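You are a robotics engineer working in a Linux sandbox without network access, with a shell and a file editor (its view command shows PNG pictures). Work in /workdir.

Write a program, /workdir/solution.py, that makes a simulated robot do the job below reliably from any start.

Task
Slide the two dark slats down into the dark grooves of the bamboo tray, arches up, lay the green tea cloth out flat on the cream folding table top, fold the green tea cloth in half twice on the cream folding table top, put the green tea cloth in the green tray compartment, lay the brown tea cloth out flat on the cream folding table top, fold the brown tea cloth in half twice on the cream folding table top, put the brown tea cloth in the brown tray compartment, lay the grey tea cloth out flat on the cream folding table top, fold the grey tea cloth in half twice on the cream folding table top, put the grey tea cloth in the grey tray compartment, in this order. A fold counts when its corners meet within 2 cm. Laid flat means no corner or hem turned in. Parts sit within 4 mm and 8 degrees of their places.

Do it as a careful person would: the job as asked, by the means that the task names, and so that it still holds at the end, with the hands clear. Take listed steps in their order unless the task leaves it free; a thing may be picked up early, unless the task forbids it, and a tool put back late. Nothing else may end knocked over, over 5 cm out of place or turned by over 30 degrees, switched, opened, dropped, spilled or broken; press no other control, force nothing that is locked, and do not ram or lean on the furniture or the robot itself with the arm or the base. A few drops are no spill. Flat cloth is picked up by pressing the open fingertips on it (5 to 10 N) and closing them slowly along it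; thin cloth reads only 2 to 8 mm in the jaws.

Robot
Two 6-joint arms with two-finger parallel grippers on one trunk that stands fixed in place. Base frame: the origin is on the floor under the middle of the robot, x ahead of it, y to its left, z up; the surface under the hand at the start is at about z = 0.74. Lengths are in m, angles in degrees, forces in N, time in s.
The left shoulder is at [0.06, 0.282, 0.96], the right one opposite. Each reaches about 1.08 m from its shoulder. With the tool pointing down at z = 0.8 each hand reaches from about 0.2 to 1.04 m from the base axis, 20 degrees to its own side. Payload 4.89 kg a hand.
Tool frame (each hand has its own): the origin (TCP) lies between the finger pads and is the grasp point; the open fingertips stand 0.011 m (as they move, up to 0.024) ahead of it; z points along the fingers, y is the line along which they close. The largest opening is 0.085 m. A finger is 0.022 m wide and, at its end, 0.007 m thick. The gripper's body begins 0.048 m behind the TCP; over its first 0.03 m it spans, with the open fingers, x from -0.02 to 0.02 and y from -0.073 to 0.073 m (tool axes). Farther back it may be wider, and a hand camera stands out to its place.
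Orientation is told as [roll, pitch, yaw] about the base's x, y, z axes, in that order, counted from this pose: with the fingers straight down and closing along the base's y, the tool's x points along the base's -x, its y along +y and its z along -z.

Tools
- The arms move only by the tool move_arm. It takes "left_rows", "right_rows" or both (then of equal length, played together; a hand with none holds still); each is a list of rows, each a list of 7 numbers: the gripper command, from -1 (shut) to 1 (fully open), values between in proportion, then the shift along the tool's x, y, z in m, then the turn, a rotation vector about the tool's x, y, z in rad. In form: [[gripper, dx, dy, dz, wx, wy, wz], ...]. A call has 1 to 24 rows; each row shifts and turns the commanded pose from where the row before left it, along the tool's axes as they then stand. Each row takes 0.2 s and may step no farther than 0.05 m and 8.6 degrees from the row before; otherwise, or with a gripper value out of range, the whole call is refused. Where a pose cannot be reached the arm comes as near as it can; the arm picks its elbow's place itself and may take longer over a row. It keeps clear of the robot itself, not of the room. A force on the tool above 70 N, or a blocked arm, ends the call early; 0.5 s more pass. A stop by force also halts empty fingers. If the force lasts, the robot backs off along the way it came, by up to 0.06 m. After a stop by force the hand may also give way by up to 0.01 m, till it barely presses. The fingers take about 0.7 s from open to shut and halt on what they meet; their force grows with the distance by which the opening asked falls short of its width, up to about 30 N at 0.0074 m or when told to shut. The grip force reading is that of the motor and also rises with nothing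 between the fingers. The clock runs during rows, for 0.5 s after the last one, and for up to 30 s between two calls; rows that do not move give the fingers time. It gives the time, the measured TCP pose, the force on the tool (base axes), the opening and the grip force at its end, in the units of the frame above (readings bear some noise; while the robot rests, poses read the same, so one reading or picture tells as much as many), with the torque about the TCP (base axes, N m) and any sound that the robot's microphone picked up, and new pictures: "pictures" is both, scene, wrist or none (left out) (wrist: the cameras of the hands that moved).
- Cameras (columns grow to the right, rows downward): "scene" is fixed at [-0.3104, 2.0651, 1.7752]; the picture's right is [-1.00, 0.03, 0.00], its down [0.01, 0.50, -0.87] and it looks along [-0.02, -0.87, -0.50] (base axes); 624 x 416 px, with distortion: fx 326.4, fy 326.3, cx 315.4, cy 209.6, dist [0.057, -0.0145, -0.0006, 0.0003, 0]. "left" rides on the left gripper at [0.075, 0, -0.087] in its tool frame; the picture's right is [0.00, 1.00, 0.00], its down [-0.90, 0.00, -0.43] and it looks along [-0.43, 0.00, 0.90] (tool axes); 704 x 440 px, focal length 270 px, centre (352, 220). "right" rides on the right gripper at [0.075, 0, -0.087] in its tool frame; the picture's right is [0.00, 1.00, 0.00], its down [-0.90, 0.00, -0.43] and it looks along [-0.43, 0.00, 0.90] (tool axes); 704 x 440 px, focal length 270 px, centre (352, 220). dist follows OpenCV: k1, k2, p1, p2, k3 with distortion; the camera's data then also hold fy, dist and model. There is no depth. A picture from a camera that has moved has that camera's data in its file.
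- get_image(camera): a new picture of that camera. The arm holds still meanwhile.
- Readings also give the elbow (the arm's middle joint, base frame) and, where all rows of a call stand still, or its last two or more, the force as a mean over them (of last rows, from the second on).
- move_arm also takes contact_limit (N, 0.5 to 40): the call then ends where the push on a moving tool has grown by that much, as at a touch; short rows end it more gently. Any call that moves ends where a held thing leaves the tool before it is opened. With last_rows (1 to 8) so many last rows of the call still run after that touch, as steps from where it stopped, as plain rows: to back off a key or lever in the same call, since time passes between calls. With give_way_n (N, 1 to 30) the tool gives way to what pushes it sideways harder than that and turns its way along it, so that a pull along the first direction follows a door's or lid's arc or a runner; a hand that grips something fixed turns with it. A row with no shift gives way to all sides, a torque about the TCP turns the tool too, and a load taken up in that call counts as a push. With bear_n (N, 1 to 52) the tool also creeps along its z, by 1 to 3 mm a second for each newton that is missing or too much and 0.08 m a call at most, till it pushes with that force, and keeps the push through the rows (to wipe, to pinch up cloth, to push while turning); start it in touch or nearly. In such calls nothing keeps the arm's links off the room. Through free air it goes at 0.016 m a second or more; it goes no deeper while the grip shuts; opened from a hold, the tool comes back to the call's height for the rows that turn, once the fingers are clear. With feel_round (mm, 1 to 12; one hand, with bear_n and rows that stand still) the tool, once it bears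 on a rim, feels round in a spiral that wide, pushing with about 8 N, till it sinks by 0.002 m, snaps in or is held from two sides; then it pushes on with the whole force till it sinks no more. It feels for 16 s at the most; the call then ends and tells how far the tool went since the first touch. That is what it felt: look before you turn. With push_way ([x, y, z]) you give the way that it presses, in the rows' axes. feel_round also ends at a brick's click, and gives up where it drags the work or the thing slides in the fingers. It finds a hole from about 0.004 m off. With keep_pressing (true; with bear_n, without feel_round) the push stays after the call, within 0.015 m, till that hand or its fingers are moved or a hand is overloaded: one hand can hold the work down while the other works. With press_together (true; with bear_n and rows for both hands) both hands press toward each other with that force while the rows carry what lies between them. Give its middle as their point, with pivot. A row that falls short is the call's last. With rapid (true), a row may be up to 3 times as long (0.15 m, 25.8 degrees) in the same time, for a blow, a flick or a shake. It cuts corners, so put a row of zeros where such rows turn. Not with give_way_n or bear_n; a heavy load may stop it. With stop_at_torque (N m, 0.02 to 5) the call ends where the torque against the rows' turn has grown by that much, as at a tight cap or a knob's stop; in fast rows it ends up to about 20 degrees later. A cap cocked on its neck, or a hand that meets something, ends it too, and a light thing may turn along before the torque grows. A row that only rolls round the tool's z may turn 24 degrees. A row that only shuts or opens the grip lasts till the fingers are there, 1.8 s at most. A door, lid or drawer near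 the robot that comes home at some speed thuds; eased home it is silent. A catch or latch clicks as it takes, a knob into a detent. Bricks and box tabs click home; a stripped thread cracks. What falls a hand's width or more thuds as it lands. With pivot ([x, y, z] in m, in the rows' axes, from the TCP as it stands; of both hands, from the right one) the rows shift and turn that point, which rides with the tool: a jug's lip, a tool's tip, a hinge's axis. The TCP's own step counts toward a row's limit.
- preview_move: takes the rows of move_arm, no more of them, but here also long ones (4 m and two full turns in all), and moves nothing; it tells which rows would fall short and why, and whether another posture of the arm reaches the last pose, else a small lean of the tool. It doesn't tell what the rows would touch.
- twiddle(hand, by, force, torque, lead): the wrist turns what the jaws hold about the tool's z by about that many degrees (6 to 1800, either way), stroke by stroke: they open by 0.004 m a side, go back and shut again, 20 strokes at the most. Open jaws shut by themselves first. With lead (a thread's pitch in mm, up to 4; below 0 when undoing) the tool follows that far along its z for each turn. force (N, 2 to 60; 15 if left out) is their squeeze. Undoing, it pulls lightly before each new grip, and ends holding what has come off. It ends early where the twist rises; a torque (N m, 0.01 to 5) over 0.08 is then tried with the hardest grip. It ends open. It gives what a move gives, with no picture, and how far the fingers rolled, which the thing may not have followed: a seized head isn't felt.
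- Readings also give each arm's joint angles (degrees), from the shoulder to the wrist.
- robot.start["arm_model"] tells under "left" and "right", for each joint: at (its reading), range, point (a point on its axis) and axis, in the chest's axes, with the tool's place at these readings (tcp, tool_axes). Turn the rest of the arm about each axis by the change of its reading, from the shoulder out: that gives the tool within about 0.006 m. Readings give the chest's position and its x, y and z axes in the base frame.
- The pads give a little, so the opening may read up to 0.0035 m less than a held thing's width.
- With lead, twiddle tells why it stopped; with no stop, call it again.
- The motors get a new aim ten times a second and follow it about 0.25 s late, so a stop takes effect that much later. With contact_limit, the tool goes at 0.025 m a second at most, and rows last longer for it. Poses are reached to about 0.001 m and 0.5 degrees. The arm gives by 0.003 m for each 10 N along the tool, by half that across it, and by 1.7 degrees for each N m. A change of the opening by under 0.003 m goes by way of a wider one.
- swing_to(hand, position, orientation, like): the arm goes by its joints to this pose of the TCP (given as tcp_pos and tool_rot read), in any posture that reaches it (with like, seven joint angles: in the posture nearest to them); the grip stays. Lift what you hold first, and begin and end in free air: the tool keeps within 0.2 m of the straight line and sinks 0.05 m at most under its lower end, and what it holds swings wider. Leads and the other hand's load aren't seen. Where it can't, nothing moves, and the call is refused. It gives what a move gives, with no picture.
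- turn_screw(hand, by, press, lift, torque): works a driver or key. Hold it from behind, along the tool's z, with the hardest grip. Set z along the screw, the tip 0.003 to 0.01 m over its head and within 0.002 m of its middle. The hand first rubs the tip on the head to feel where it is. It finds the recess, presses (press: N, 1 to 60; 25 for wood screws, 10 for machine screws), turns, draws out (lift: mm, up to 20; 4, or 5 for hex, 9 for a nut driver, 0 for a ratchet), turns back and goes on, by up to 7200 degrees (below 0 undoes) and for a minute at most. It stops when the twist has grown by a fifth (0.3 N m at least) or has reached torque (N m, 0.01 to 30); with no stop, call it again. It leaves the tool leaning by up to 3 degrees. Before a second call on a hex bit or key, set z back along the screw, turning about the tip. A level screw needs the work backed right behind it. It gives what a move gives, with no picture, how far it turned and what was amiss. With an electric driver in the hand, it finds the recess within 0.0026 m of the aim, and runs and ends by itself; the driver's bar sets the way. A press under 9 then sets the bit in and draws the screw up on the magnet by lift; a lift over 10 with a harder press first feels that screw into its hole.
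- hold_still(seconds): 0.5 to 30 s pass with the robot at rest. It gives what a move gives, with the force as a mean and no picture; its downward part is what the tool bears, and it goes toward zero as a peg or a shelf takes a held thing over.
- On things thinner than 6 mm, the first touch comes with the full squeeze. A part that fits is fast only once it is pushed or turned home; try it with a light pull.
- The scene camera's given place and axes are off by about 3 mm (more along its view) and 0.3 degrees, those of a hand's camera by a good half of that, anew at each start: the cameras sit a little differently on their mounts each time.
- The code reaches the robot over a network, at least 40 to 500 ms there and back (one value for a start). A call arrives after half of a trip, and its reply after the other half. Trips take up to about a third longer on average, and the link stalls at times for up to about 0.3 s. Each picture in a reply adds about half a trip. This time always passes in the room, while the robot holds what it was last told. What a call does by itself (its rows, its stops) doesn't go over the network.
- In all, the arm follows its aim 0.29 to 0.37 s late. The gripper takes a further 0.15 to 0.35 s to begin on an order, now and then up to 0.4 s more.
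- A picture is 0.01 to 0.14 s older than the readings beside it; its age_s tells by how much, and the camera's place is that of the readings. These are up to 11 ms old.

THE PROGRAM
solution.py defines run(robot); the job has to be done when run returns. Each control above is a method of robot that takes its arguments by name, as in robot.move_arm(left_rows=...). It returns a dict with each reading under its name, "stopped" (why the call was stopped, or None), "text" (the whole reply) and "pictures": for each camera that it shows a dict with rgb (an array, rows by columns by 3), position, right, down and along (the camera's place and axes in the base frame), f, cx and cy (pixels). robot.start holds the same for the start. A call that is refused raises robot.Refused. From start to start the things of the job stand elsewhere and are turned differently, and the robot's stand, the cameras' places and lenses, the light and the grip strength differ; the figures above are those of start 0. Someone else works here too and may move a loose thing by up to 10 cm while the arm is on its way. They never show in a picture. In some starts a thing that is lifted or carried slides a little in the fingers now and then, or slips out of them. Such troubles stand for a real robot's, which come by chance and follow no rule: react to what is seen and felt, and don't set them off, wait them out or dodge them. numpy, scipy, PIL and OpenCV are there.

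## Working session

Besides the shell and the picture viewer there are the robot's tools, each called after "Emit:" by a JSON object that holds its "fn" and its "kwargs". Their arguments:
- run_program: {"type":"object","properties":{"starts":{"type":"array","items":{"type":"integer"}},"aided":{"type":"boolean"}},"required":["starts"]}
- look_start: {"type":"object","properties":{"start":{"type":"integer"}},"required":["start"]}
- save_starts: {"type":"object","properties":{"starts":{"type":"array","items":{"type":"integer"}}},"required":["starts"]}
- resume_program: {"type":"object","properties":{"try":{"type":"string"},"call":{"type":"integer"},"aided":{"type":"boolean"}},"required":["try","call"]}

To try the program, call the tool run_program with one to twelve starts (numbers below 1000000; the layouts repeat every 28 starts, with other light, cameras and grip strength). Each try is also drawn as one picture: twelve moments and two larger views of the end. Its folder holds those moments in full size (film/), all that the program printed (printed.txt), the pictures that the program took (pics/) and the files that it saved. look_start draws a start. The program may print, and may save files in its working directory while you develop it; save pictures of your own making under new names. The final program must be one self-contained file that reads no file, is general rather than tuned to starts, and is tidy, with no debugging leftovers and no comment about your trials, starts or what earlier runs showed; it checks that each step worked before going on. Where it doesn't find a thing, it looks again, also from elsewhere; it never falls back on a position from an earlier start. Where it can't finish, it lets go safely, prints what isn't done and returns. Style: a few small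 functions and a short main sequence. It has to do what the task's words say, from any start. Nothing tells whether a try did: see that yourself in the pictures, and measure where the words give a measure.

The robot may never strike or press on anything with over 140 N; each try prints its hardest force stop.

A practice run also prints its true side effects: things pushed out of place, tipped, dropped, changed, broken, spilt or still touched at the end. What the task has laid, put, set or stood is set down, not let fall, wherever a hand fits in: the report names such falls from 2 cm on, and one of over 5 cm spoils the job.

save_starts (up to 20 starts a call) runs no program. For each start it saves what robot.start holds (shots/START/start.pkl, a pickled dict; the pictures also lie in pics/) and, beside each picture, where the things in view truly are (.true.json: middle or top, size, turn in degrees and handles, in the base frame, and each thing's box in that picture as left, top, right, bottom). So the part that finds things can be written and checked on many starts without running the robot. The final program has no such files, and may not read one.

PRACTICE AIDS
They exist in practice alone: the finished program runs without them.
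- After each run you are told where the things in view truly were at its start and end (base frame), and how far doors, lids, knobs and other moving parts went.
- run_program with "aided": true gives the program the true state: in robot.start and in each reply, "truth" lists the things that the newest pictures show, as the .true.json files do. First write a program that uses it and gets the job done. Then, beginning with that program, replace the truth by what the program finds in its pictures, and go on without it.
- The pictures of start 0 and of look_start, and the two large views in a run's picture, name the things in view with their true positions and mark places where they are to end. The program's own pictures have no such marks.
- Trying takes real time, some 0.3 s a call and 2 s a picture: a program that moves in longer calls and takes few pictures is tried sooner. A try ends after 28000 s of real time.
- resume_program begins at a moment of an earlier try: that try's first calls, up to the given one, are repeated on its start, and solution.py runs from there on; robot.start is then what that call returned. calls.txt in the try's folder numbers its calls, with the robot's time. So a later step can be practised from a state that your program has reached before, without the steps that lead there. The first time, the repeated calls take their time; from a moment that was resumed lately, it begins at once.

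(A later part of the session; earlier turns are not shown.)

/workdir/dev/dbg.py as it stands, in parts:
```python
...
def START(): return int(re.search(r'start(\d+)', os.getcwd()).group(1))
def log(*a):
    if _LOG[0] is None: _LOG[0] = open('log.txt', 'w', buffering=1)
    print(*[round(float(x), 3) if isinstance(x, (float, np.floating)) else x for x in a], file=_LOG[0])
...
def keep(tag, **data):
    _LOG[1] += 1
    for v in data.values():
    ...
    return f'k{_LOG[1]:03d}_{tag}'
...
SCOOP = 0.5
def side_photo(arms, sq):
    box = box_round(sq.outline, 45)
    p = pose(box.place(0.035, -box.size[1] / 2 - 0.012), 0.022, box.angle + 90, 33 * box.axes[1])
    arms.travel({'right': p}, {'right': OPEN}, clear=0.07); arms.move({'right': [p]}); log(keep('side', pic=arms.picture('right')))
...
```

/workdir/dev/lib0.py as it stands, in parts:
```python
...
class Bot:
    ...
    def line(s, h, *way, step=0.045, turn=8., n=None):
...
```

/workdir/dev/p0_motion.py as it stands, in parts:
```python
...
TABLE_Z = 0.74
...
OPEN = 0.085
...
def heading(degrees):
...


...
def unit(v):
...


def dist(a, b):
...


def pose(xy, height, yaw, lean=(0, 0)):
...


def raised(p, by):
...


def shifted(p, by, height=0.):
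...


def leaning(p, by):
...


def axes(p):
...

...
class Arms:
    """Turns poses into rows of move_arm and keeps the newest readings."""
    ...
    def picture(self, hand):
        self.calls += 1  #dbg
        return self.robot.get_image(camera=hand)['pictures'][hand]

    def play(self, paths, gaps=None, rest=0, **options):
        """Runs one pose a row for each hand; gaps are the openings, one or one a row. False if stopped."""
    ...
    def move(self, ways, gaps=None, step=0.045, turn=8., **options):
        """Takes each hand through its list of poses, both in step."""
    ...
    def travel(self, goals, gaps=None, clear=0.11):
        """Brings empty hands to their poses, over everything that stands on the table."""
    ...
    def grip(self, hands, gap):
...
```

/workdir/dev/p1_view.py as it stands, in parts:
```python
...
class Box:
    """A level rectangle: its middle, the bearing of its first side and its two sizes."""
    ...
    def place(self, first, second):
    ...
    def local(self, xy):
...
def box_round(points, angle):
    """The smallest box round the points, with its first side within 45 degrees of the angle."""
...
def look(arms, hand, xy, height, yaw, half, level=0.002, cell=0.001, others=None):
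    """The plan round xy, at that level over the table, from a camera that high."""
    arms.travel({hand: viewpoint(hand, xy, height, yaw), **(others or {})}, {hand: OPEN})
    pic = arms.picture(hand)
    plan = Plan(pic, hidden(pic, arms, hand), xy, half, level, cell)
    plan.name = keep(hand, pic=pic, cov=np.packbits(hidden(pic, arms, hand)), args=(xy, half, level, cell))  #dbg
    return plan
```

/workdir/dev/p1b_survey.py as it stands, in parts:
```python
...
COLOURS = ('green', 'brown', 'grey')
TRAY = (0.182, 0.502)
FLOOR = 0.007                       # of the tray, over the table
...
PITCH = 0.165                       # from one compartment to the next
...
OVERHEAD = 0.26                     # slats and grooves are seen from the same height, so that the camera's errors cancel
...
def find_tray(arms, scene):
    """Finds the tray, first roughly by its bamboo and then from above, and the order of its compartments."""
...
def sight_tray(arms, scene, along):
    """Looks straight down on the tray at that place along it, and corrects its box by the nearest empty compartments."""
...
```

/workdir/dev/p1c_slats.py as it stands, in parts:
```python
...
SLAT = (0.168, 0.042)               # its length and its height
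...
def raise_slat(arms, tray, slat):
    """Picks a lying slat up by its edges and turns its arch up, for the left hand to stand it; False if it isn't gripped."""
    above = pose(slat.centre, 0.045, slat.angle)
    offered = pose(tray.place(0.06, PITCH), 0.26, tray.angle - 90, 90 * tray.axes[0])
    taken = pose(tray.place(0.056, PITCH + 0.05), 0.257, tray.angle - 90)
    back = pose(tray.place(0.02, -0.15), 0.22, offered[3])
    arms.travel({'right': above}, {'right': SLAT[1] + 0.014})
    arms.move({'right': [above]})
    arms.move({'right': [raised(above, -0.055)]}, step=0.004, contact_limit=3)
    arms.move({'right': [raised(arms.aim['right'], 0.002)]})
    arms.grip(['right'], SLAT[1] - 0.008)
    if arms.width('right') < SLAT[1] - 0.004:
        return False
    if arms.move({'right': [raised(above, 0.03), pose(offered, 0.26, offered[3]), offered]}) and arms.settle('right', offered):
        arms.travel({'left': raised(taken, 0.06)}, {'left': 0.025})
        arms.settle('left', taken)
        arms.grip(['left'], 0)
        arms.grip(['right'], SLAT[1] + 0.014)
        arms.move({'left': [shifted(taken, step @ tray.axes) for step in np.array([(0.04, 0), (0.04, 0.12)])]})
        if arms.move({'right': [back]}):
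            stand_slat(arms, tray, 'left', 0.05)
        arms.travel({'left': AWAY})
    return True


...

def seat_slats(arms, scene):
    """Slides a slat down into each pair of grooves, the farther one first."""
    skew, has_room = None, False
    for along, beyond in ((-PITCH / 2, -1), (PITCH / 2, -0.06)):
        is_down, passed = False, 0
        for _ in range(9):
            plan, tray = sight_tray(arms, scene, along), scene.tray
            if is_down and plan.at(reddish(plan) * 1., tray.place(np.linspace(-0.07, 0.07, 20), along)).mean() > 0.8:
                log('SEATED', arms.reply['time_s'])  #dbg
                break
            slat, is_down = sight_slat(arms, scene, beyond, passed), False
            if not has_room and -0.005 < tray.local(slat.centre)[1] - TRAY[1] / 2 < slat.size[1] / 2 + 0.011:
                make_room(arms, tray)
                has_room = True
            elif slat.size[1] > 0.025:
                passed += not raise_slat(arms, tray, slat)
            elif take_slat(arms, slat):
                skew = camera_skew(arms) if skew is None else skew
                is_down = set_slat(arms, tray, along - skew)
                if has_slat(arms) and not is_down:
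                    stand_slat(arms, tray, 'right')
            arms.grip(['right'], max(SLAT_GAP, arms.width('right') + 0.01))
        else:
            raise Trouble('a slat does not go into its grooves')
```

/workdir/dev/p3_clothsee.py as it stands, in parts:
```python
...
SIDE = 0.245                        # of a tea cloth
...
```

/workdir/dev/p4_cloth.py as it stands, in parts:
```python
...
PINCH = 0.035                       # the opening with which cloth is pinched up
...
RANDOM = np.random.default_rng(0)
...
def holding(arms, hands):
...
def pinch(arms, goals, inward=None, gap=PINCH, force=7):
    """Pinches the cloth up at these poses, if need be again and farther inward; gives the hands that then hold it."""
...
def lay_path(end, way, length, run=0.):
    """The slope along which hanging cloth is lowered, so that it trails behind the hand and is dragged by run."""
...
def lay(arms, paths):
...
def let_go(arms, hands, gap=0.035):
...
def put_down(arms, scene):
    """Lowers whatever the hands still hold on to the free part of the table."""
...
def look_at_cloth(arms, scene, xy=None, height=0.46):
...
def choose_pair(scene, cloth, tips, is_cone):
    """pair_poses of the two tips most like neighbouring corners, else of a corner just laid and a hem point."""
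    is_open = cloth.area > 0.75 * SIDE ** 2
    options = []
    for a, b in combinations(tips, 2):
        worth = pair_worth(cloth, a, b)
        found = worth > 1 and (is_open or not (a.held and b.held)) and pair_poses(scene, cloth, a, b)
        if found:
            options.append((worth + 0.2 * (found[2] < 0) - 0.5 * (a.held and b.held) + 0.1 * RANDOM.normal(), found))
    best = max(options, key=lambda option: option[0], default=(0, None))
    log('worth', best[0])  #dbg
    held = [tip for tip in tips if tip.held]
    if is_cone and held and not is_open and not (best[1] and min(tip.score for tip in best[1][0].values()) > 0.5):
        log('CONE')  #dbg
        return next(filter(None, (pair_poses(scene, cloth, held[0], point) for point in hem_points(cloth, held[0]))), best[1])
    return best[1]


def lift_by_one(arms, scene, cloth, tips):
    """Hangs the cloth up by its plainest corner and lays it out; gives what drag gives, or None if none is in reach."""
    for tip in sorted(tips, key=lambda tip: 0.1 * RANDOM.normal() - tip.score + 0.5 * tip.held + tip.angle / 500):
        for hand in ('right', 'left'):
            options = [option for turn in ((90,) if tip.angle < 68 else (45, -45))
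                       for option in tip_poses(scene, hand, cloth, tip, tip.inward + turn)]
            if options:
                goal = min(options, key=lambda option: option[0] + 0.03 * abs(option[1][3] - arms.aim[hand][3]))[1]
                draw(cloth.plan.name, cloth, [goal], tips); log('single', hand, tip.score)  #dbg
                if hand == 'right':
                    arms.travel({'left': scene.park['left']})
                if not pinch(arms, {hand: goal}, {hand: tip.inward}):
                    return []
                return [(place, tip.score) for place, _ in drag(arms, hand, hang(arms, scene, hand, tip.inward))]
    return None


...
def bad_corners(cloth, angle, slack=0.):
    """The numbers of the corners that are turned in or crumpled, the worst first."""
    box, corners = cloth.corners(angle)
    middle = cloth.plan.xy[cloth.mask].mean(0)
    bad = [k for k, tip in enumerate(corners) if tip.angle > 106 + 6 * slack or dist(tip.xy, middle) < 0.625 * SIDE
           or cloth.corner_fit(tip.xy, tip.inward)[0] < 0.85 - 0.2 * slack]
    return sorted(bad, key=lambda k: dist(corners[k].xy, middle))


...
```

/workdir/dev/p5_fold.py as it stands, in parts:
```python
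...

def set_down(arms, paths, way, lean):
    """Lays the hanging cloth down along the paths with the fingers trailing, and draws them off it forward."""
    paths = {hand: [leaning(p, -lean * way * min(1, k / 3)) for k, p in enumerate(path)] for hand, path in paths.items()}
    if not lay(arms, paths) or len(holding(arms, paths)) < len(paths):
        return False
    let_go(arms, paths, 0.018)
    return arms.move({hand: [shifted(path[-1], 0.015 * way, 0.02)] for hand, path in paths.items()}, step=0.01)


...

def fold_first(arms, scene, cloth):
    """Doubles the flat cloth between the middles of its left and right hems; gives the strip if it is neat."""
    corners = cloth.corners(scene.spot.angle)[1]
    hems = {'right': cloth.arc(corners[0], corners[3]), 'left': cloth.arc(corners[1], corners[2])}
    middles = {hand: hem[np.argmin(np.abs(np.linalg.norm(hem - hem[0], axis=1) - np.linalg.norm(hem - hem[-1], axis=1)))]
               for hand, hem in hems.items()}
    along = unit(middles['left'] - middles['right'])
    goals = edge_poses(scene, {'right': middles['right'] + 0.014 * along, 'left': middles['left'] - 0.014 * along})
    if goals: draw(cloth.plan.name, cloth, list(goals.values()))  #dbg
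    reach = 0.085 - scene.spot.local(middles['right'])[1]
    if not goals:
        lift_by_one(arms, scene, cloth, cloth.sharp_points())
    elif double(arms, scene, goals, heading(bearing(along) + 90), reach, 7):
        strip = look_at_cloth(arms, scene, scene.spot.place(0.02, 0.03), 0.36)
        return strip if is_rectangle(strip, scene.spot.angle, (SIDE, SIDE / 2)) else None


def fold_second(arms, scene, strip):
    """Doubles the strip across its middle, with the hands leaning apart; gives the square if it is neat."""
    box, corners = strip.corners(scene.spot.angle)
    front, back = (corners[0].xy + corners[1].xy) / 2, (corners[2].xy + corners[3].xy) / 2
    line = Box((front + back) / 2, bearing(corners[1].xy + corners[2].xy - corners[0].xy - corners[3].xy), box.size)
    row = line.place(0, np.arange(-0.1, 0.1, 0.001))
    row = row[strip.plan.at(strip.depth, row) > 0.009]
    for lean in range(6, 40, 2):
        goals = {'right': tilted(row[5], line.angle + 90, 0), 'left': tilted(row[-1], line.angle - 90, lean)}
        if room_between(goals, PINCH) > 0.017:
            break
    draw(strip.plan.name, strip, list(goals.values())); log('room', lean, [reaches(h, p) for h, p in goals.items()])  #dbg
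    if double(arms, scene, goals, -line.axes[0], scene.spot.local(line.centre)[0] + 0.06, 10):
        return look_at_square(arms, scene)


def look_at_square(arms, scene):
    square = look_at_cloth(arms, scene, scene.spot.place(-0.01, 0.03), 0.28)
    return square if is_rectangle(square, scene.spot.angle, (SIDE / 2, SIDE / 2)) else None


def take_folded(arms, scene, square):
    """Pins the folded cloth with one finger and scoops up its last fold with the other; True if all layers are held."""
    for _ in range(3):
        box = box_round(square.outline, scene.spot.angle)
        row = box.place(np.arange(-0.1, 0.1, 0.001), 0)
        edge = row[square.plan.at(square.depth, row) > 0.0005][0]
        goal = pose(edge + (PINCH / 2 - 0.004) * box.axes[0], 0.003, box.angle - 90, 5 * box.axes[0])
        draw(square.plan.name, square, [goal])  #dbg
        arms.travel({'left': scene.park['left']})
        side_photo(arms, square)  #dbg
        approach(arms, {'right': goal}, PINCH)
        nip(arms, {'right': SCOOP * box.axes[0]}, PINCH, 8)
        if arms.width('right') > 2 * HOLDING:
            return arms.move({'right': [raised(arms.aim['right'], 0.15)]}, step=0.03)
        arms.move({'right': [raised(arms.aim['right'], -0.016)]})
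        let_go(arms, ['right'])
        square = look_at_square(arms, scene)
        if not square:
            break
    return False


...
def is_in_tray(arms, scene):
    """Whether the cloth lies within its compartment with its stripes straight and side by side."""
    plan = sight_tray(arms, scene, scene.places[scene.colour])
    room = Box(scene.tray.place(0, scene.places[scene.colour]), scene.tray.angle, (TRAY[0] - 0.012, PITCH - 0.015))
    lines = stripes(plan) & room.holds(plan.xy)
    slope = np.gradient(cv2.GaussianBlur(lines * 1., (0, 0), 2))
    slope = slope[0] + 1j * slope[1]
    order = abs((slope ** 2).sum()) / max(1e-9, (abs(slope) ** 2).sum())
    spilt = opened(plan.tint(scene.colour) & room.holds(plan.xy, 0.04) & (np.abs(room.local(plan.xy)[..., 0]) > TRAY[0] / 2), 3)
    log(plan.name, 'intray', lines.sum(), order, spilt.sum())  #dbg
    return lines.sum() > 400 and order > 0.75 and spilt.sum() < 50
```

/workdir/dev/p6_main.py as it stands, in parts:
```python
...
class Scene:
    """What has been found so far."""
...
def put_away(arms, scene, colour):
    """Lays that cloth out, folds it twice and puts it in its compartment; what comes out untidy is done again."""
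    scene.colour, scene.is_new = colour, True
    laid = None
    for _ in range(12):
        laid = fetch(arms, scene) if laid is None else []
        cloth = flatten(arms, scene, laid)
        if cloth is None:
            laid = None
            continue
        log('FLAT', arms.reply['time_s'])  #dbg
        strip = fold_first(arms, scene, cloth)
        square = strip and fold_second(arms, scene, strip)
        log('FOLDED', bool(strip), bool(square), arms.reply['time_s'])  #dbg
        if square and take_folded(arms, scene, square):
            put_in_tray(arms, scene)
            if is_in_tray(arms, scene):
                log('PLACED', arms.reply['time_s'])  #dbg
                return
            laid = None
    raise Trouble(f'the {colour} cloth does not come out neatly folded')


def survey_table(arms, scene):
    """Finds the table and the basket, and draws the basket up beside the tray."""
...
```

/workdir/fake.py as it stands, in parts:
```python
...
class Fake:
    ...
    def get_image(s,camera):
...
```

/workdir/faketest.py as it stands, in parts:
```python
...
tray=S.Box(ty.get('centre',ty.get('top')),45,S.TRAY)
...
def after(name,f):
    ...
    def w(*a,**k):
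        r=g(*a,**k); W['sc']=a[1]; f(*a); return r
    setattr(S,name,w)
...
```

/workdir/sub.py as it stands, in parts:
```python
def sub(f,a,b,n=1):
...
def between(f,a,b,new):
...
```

View /workdir/v/a.jpg

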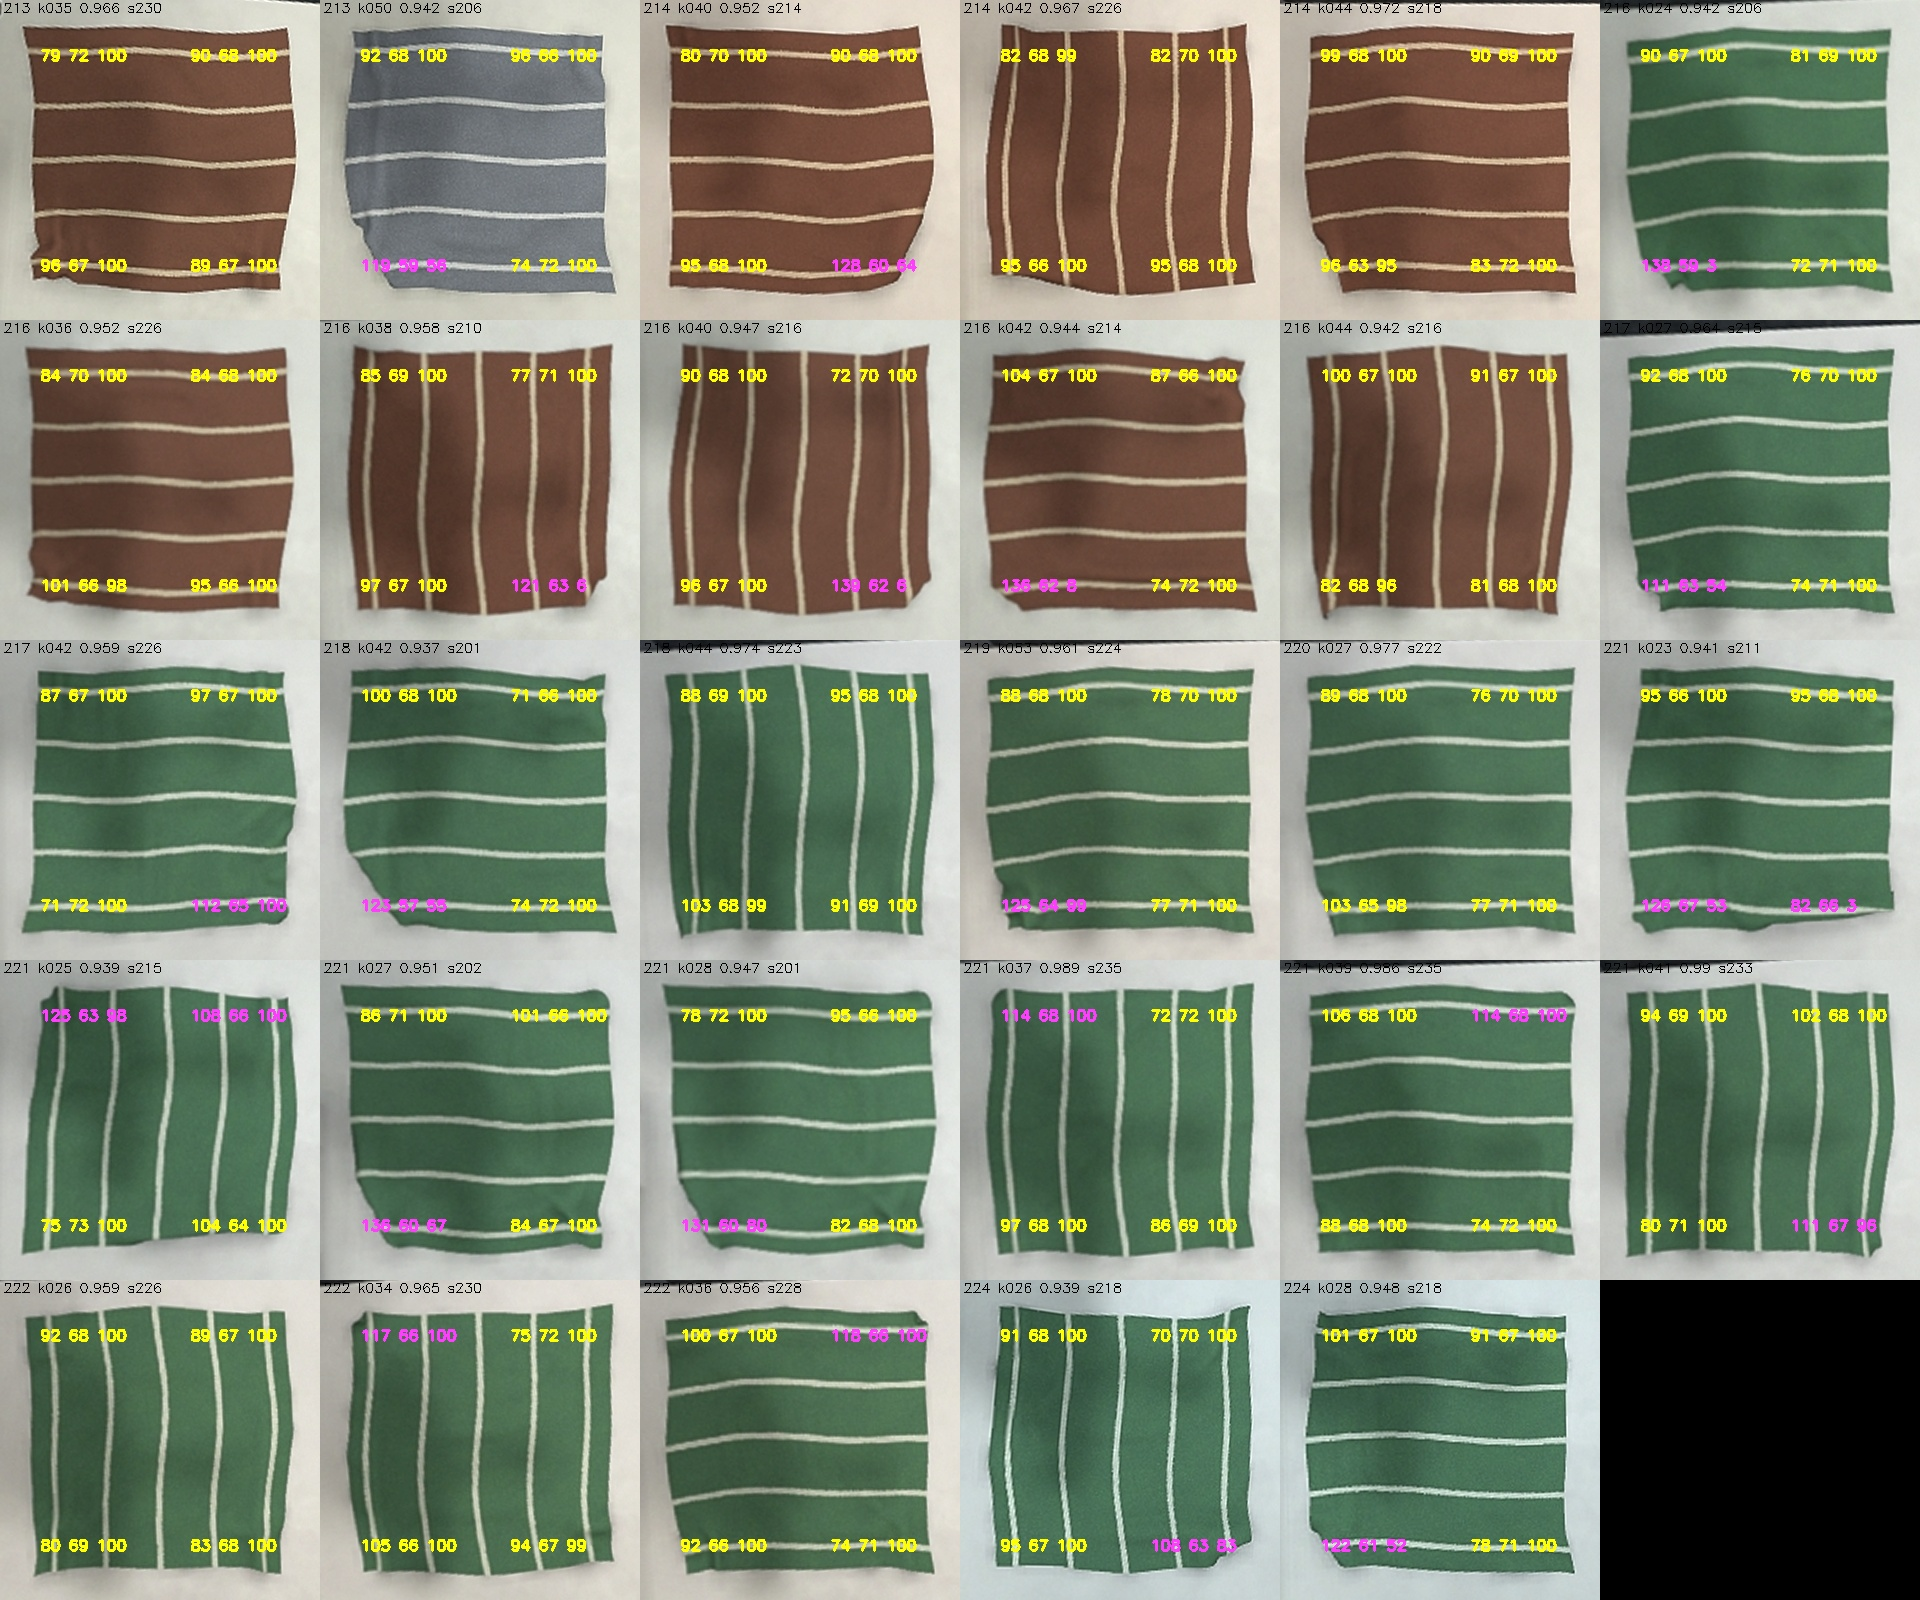

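```bash
cd /workdir; rm -rf dev_bak9; cp -r dev dev_bak9; python3 - <<'E'
from sub import *
# slats
sub('p1c_slats.py','''def seat_slats(arms, scene):''','''def nudge_slat(arms, tray, slat):
    """Draws a lying slat away from what it lies against, with the fingertips on its face."""
    way = unit(tray.place(0, PITCH * np.clip(round(tray.local(slat.centre)[1] / PITCH), -1, 1)) - slat.centre)
    way = slat.axes[1] * np.sign(way @ slat.axes[1])
    above = pose(slat.centre + (slat.size[1] - SLAT[1] + 0.004) / 2 * way, 0.055, slat.angle)
    arms.travel({'right': above}, {'right': 0.})
    arms.move({'right': [above]})
    arms.move({'right': [raised(above, -0.055)]}, step=0.004, contact_limit=2)
    arms.play({'right': [shifted(arms.aim['right'], step * way) for step in np.linspace(-0.004, 0.012, 9).clip(0)]}, bear_n=3)


def seat_slats(arms, scene):''')
sub('p1c_slats.py','''                passed += not raise_slat(arms, tray, slat)
''','''                if slat.size[1] > 0.052 or not raise_slat(arms, tray, slat):
                    nudge_slat(arms, tray, slat)
                    passed += 1
''')
sub('p1c_slats.py',"{'right': SLAT[1] + 0.014})\n    arms.move({'right': [above]})","{'right': SLAT[1] + 0.01})\n    arms.move({'right': [above]})")
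sub('p1c_slats.py',"for _ in range(9):","for _ in range(12):")
# policy
sub('p4_cloth.py',"options.append((worth + 0.2 * (found[2] < 0) - 0.5 * (a.held and b.held) + 0.1 * RANDOM.normal(), found))",
"""forward, again = found[2] > 0, a.held and b.held
            options.append((worth - 0.4 * forward - (0.5 + forward) * again + 0.1 * RANDOM.normal(), found))""")
sub('p4_cloth.py',"if tip.angle > 106 + 6 * slack or dist(tip.xy, middle) < 0.625 * SIDE","if dist(tip.xy, middle) < (0.625 if tip.angle < 106 + 6 * slack else 0.665) * SIDE")
# folds
between('p5_fold.py','def set_down','def fold_first','''def set_down(arms, paths, way, lean, style=0):
    """Lays the hanging cloth down along the paths with the fingers trailing, and draws them off it forward."""
    lean = (lean, 15, 43)[style]
    if style:
        low = (0.002, -0.002)[style - 1] - 0.003 * (style == 1 and LAYERS == 2)
        paths = {hand: path[:3] + [shifted(path[-1], -0.04 * way, 0.03), shifted(path[-1], -0.018 * way, 0.005), raised(path[-1], low)]
                 for hand, path in paths.items()}
    paths = {hand: [leaning(p, -lean * way * min(1, k / 3)) for k, p in enumerate(path)] for hand, path in paths.items()}
    if not lay(arms, paths) or len(holding(arms, paths)) < len(paths):
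        return False
    if style == 0:
        let_go(arms, paths, 0.018)
        return arms.move({hand: [shifted(path[-1], 0.015 * way, 0.02)] for hand, path in paths.items()}, step=0.01)
    gap = (0.024, 0.014)[style - 1]
    across = np.r_[way * np.cos(np.radians(lean)), -np.sin(np.radians(lean)), 0, 0, 0] * gap / 2 * (1, -1)[style - 1]
    arms.play({hand: [path[-1] + across * k for k in ((0, 0, 0.3, 0.7, 1), (0.3, 0.7, 1, 1, 1))[style - 1]] for hand, path in paths.items()},
              dict.fromkeys(paths, gap))
    return arms.move({hand: [shifted(arms.aim[hand], 0.04 * way), shifted(arms.aim[hand], 0.05 * way, 0.02)] for hand in paths}, step=0.008)


def double(arms, scene, goals, way, reach, force, gap=PINCH):
    """Lifts the cloth by the line between the two poses till both halves hang, and lays it down that far that way."""
    if len(pinch(arms, goals, gap=gap, force=force)) == 2:
        middle = np.mean([p[:2] for p in goals.values()], 0)
        goals = {hand: shifted(p, 0.0015 * unit(middle - p[:2])) for hand, p in goals.items()}
        paths = {hand: lay_path(shifted(p, reach * way, 0.006), way, 0.11, 0.05) for hand, p in goals.items()}
        if arms.move({hand: [raised(p, 0.13)] for hand, p in goals.items()}, step=0.03) and set_down(arms, paths, way, 30, STYLE):
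            return True
    put_down(arms, scene)
    return False


''')
sub('p5_fold.py',"    reach = 0.085 - scene.spot.local(middles['right'])[1]\n","    reach = 0.085 - scene.spot.local(middles['right'])[1]\n    globals()['LAYERS'] = 2  #dbg\n")
sub('p5_fold.py',"        return strip if is_rect","        side_photo(arms, scene, strip)  #dbg\n        return strip if is_rect")
sub('p5_fold.py',"    row = line.place(0, np.arange","    globals()['LAYERS'] = 4  #dbg\n    row = line.place(OFFSET, np.arange")
sub('p5_fold.py',"scene.spot.local(line.centre)[0] + 0.06, 10):","scene.spot.local(line.centre)[0] + (0.06, 0.04, 0.0)[STYLE], 10, GAP):")
sub('p5_fold.py',"    square = look_at_cloth(arms, scene, scene.spot.place(-0.01, 0.03), 0.28)\n","    square = look_at_cloth(arms, scene, scene.spot.place(0.01, 0.03), 0.28)\n    side_photo(arms, scene, square)  #dbg\n")
sub('p5_fold.py',"        side_photo(arms, square)  #dbg\n","")
sub('p5_fold.py',"        arms.travel({'left': scene.park['left']})\n","")
sub('p5_fold.py','''    for _ in range(3):
        box = box_round(square''','''    arms.travel({'left': scene.park['left']})
    sight_tray(arms, scene, scene.places[scene.colour])
    for _ in range(3):
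        arms.travel({'left': scene.park['left']})
        box = box_round(square''')
sub('p5_fold.py','''    plan = sight_tray(arms, scene, scene.places[scene.colour])
    room = Box(scene.tray.place(0, scene.places[scene.colour]), scene.tray.angle, (TRAY[0] - 0.012, PITCH - 0.015))
''','''    room = Box(scene.tray.place(0, scene.places[scene.colour]), scene.tray.angle, (TRAY[0] - 0.012, PITCH - 0.015))
    plan = look(arms, 'right', room.centre, OVERHEAD, room.angle, 0.2, FLOOR)
''')
between('dbg.py','def side_photo','CAP = ','''STYLE, OFFSET, GAP, LAYERS = 0, 0., 0.035, 2
def side_photo(arms, scene, sq):
    if sq.outline is None: return
    box = box_round(sq.outline, 45); big = box.size[0] > 0.2
    if box.size[1] > 0.16: return
    arms.travel({'left': scene.park['left']})
    p = pose(box.place(-0.03 if big else 0.025, -box.size[1] / 2 + (0.005 if big else 0.02)), 0.04, box.angle + 90, 45 * box.axes[1])
    arms.travel({'right': p}, {'right': OPEN}, clear=0.08); arms.move({'right': [p]}, rest=1); log(keep('side', pic=arms.picture('right'), box=vars(box)))
    arms.travel({'right': pose(p, 0.12, p[3])})
''')
sub('p1_view.py',"args=(xy, half, level, cell))  #dbg","args=(xy, half, level, cell), truth=arms.truth)  #dbg")
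sub('p0_motion.py',"        return self.robot.get_image(camera=hand)['pictures'][hand]","        reply = self.robot.get_image(camera=hand); self.truth = reply.get('truth'); return reply['pictures'][hand]  #dbg\n        return self.robot.get_image(camera=hand)['pictures'][hand]")
E
cat > dev/e16.py <<'E'

ORDER = list(range(225, 237))

def run(robot):
    global set_slat, CAP, SCOOP, STYLE, OFFSET, GAP
    A = Arms(robot); sc = Scene(); n = ORDER.index(START()); real = set_slat; count = [0]
    CAP = 780; log(time.ctime())
    def tampered(arms, tray, along):
        count[0] += 1; here = arms.aim['right']; h = here[2] - TABLE_Z
        def drop(u, v, yaw, lean):
            p = pose(tray.place(u, v), h, tray.angle + yaw); arms.move({'right': [p]})
            if lean: arms.move({'right': [pose(p, 0.05, p[3], lean * heading(p[3] + 90))]})
            arms.grip(['right'], 0.03); arms.move({'right': [raised(arms.aim['right'], 0.06)]}); log('DROPPED'); return False
        if count[0] == 1: return drop(0, tray.local(here[:2])[1] - 0.008, 0, -30 if n % 2 else 30)
        return real(arms, tray, along)
    set_slat = tampered
    find_tray(A, sc)
    try:
        if n < 4: seat_slats(A, sc)
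    except Trouble as e:
        print(e); log('SLATFAIL')
    try:
        survey_table(A, sc)
        for k, colour in enumerate(COLOURS):
            STYLE = (n + k) % 3; GAP = (0.035, 0.05)[n // 3 % 2]; OFFSET = 0.01 * (STYLE == 0)
            log('VARIANT', STYLE, GAP)
            if A.reply['time_s'] < 680: put_away(A, sc, colour)
    except (Cap, Trouble) as e:
        log('END', repr(e)); print(repr(e))
    log(time.ctime())
E
./build.sh dev/e16.py; mkdir -p /tmp/f/000_start229; cd /tmp/f/000_start229; rm -f *; sed -i 's/    return r$/    return r/' /workdir/faketest.py; time python3 /workdir/faketest.py 3; grep -A22 -E 'VARIANT|FLAT' log.txt | grep -A22 FLAT | cut -c1-150 | tail -75
```

```text
FLAT 178.0
  #87 t180 n7 2.3/0s R 0.689 -0.049 h0.070 y46 l0 w35.0 L 0.837 0.102 h0.070 y-134 l0 w35.0
  #88 t182 n3 1.5/0s R 0.689 -0.049 h0.004 y46 l0 w35.0 L 0.837 0.102 h0.004 y-134 l0 w35.0
  #89 t186 n14 3.7/0s R 0.689 -0.049 h0.004 y46 l0 w2.0 L 0.837 0.102 h0.004 y-134 l0 w2.0
  #90 t187 n2 1.3/0s R 0.689 -0.049 h0.029 y46 l0 w2.0 L 0.837 0.102 h0.029 y-134 l0 w2.0
pinch {'right': 2.0, 'left': 2.0}
  #91 t188 n4 1.7/0s R 0.690 -0.048 h0.130 y46 l0 w2.0 L 0.836 0.101 h0.130 y-134 l0 w2.0
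  #92 t190 n3 1.5/0s R 0.762 -0.118 h0.136 y46 l0 w2.0 L 0.908 0.030 h0.136 y-134 l8 w2.0
  #93 t193 n11 3.1/0s R 0.630 0.011 h0.009 y46 l15 w2.0 L 0.776 0.160 h0.009 y-134 l15 w2.0
  #94 t195 n5 1.9/0s R 0.621 0.019 h0.006 y46 l15 w24.0 L 0.768 0.168 h0.006 y-134 l15 w24.0
  #95 t198 n8 2.5/0s R 0.586 0.054 h0.026 y46 l15 w24.0 L 0.732 0.203 h0.026 y-134 l15 w24.0
  #96 t199 n2 1.3/0s L 0.732 0.203 h0.110 y-134 l15 w24.0 R 0.586 0.054 h0.110 y46 l15 w24.0
  #97 t201 n7 2.3/0s L 0.717 0.022 h0.238 y-135 l10 w85.0 R 0.609 -0.244 h0.130 y45 l0 w24.0
k014_left area 0.492
  #99 t203 n6 2.1/0s L 0.783 0.287 h0.220 y-135 l0 w85.0
  #100 t206 n8 2.5/0s R 0.767 -0.021 h0.080 y135 l45 w85.0
  #101 t207 n2 1.3/0s R 0.767 -0.021 h0.040 y135 l45 w85.0
k015_side
  #103 t208 n2 1.3/0s R 0.767 -0.021 h0.110 y135 l45 w85.0
  #104 t210 n5 1.9/0s R 0.767 -0.021 h0.120 y135 l0 w85.0
rect? [246. 122.] [117. 243. 117. 244.] 45 0.986
room 14 [np.True_, np.True_]
  #105 t213 n8 2.5/0s R 0.781 0.008 h0.070 y136 l0 w50.0 L 0.719 0.068 h0.070 y-44 l14 w50.0
--
FLAT 444.7
  #214 t447 n7 2.3/0s R 0.689 -0.049 h0.070 y46 l0 w35.0 L 0.837 0.102 h0.070 y-134 l0 w35.0
  #215 t449 n3 1.5/0s R 0.689 -0.049 h0.004 y46 l0 w35.0 L 0.837 0.102 h0.004 y-134 l0 w35.0
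  #216 t452 n14 3.7/0s R 0.689 -0.049 h0.004 y46 l0 w2.0 L 0.837 0.102 h0.004 y-134 l0 w2.0
  #217 t454 n2 1.3/0s R 0.689 -0.049 h0.029 y46 l0 w2.0 L 0.837 0.102 h0.029 y-134 l0 w2.0
pinch {'right': 2.0, 'left': 2.0}
  #218 t455 n4 1.7/0s R 0.690 -0.048 h0.130 y46 l0 w2.0 L 0.836 0.101 h0.130 y-134 l0 w2.0
  #219 t457 n3 1.5/0s R 0.762 -0.118 h0.136 y46 l0 w2.0 L 0.908 0.030 h0.136 y-134 l8 w2.0
  #220 t460 n12 3.3/0s R 0.630 0.011 h0.008 y46 l43 w2.0 L 0.776 0.160 h0.008 y-134 l43 w2.0
  #221 t462 n5 1.9/0s R 0.633 0.008 h0.013 y46 l43 w14.0 L 0.780 0.156 h0.013 y-134 l43 w14.0
  #222 t464 n8 2.5/0s R 0.598 0.043 h0.033 y46 l43 w14.0 L 0.744 0.192 h0.033 y-134 l43 w14.0
  #223 t466 n2 1.3/0s L 0.744 0.192 h0.110 y-134 l43 w14.0 R 0.598 0.043 h0.110 y46 l43 w14.0
  #224 t468 n7 2.3/0s L 0.717 0.022 h0.238 y-135 l10 w85.0 R 0.609 -0.244 h0.130 y45 l0 w14.0
k028_left area 0.492
  #226 t470 n6 2.1/0s L 0.783 0.287 h0.220 y-135 l0 w85.0
  #227 t473 n8 2.5/0s R 0.768 -0.021 h0.080 y135 l45 w85.0
  #228 t474 n2 1.3/0s R 0.768 -0.021 h0.040 y135 l45 w85.0
k029_side
  #230 t475 n2 1.3/0s R 0.768 -0.021 h0.110 y135 l45 w85.0
  #231 t477 n5 1.9/0s R 0.768 -0.021 h0.120 y135 l0 w85.0
rect? [246. 122.] [117. 243. 117. 244.] 45 0.985
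room 14 [np.True_, np.True_]
  #232 t480 n8 2.5/0s R 0.781 0.008 h0.070 y136 l0 w50.0 L 0.719 0.068 h0.070 y-44 l14 w50.0
--
FLAT 712.6
  #341 t715 n7 2.3/0s R 0.689 -0.049 h0.070 y46 l0 w35.0 L 0.837 0.103 h0.070 y-134 l0 w35.0
  #342 t716 n3 1.5/0s R 0.689 -0.049 h0.004 y46 l0 w35.0 L 0.837 0.103 h0.004 y-134 l0 w35.0
  #343 t720 n14 3.7/0s R 0.689 -0.049 h0.004 y46 l0 w2.0 L 0.837 0.103 h0.004 y-134 l0 w2.0
  #344 t721 n2 1.3/0s R 0.689 -0.049 h0.029 y46 l0 w2.0 L 0.837 0.103 h0.029 y-134 l0 w2.0
pinch {'right': 2.0, 'left': 2.0}
  #345 t723 n4 1.7/0s R 0.690 -0.048 h0.130 y46 l0 w2.0 L 0.836 0.102 h0.130 y-134 l0 w2.0
  #346 t725 n3 1.5/0s R 0.762 -0.118 h0.136 y46 l0 w2.0 L 0.908 0.032 h0.136 y-134 l8 w2.0
  #347 t728 n12 3.3/0s R 0.629 0.011 h0.010 y46 l30 w2.0 L 0.776 0.161 h0.010 y-134 l30 w2.0
  #348 t730 n4 1.7/0s R 0.629 0.011 h0.012 y46 l30 w18.0 L 0.776 0.161 h0.012 y-134 l30 w18.0
  #349 t731 n3 1.5/0s R 0.619 0.022 h0.030 y46 l30 w18.0 L 0.765 0.171 h0.030 y-134 l30 w18.0
  #350 t732 n2 1.3/0s L 0.765 0.171 h0.110 y-134 l30 w18.0 R 0.619 0.022 h0.110 y46 l30 w18.0
  #351 t735 n6 2.1/0s L 0.717 0.022 h0.238 y-135 l10 w85.0 R 0.609 -0.244 h0.130 y45 l0 w18.0
k042_left area 0.495
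  #353 t737 n6 2.1/0s L 0.783 0.287 h0.220 y-135 l0 w85.0
  #354 t739 n8 2.5/0s R 0.768 -0.021 h0.080 y135 l45 w85.0
  #355 t740 n2 1.3/0s R 0.768 -0.021 h0.040 y135 l45 w85.0
k043_side
  #357 t742 n2 1.3/0s R 0.768 -0.021 h0.110 y135 l45 w85.0
  #358 t744 n5 1.9/0s R 0.768 -0.021 h0.120 y135 l0 w85.0
rect? [246. 122.] [117. 245. 119. 245.] 45 0.987
room 14 [np.True_, np.True_]
  #359 t746 n8 2.5/0s R 0.788 0.015 h0.070 y135 l0 w50.0 L 0.726 0.076 h0.070 y-45 l14 w50.0
real	0m31.512s
user	0m29.672s
sys	0m2.247s
```

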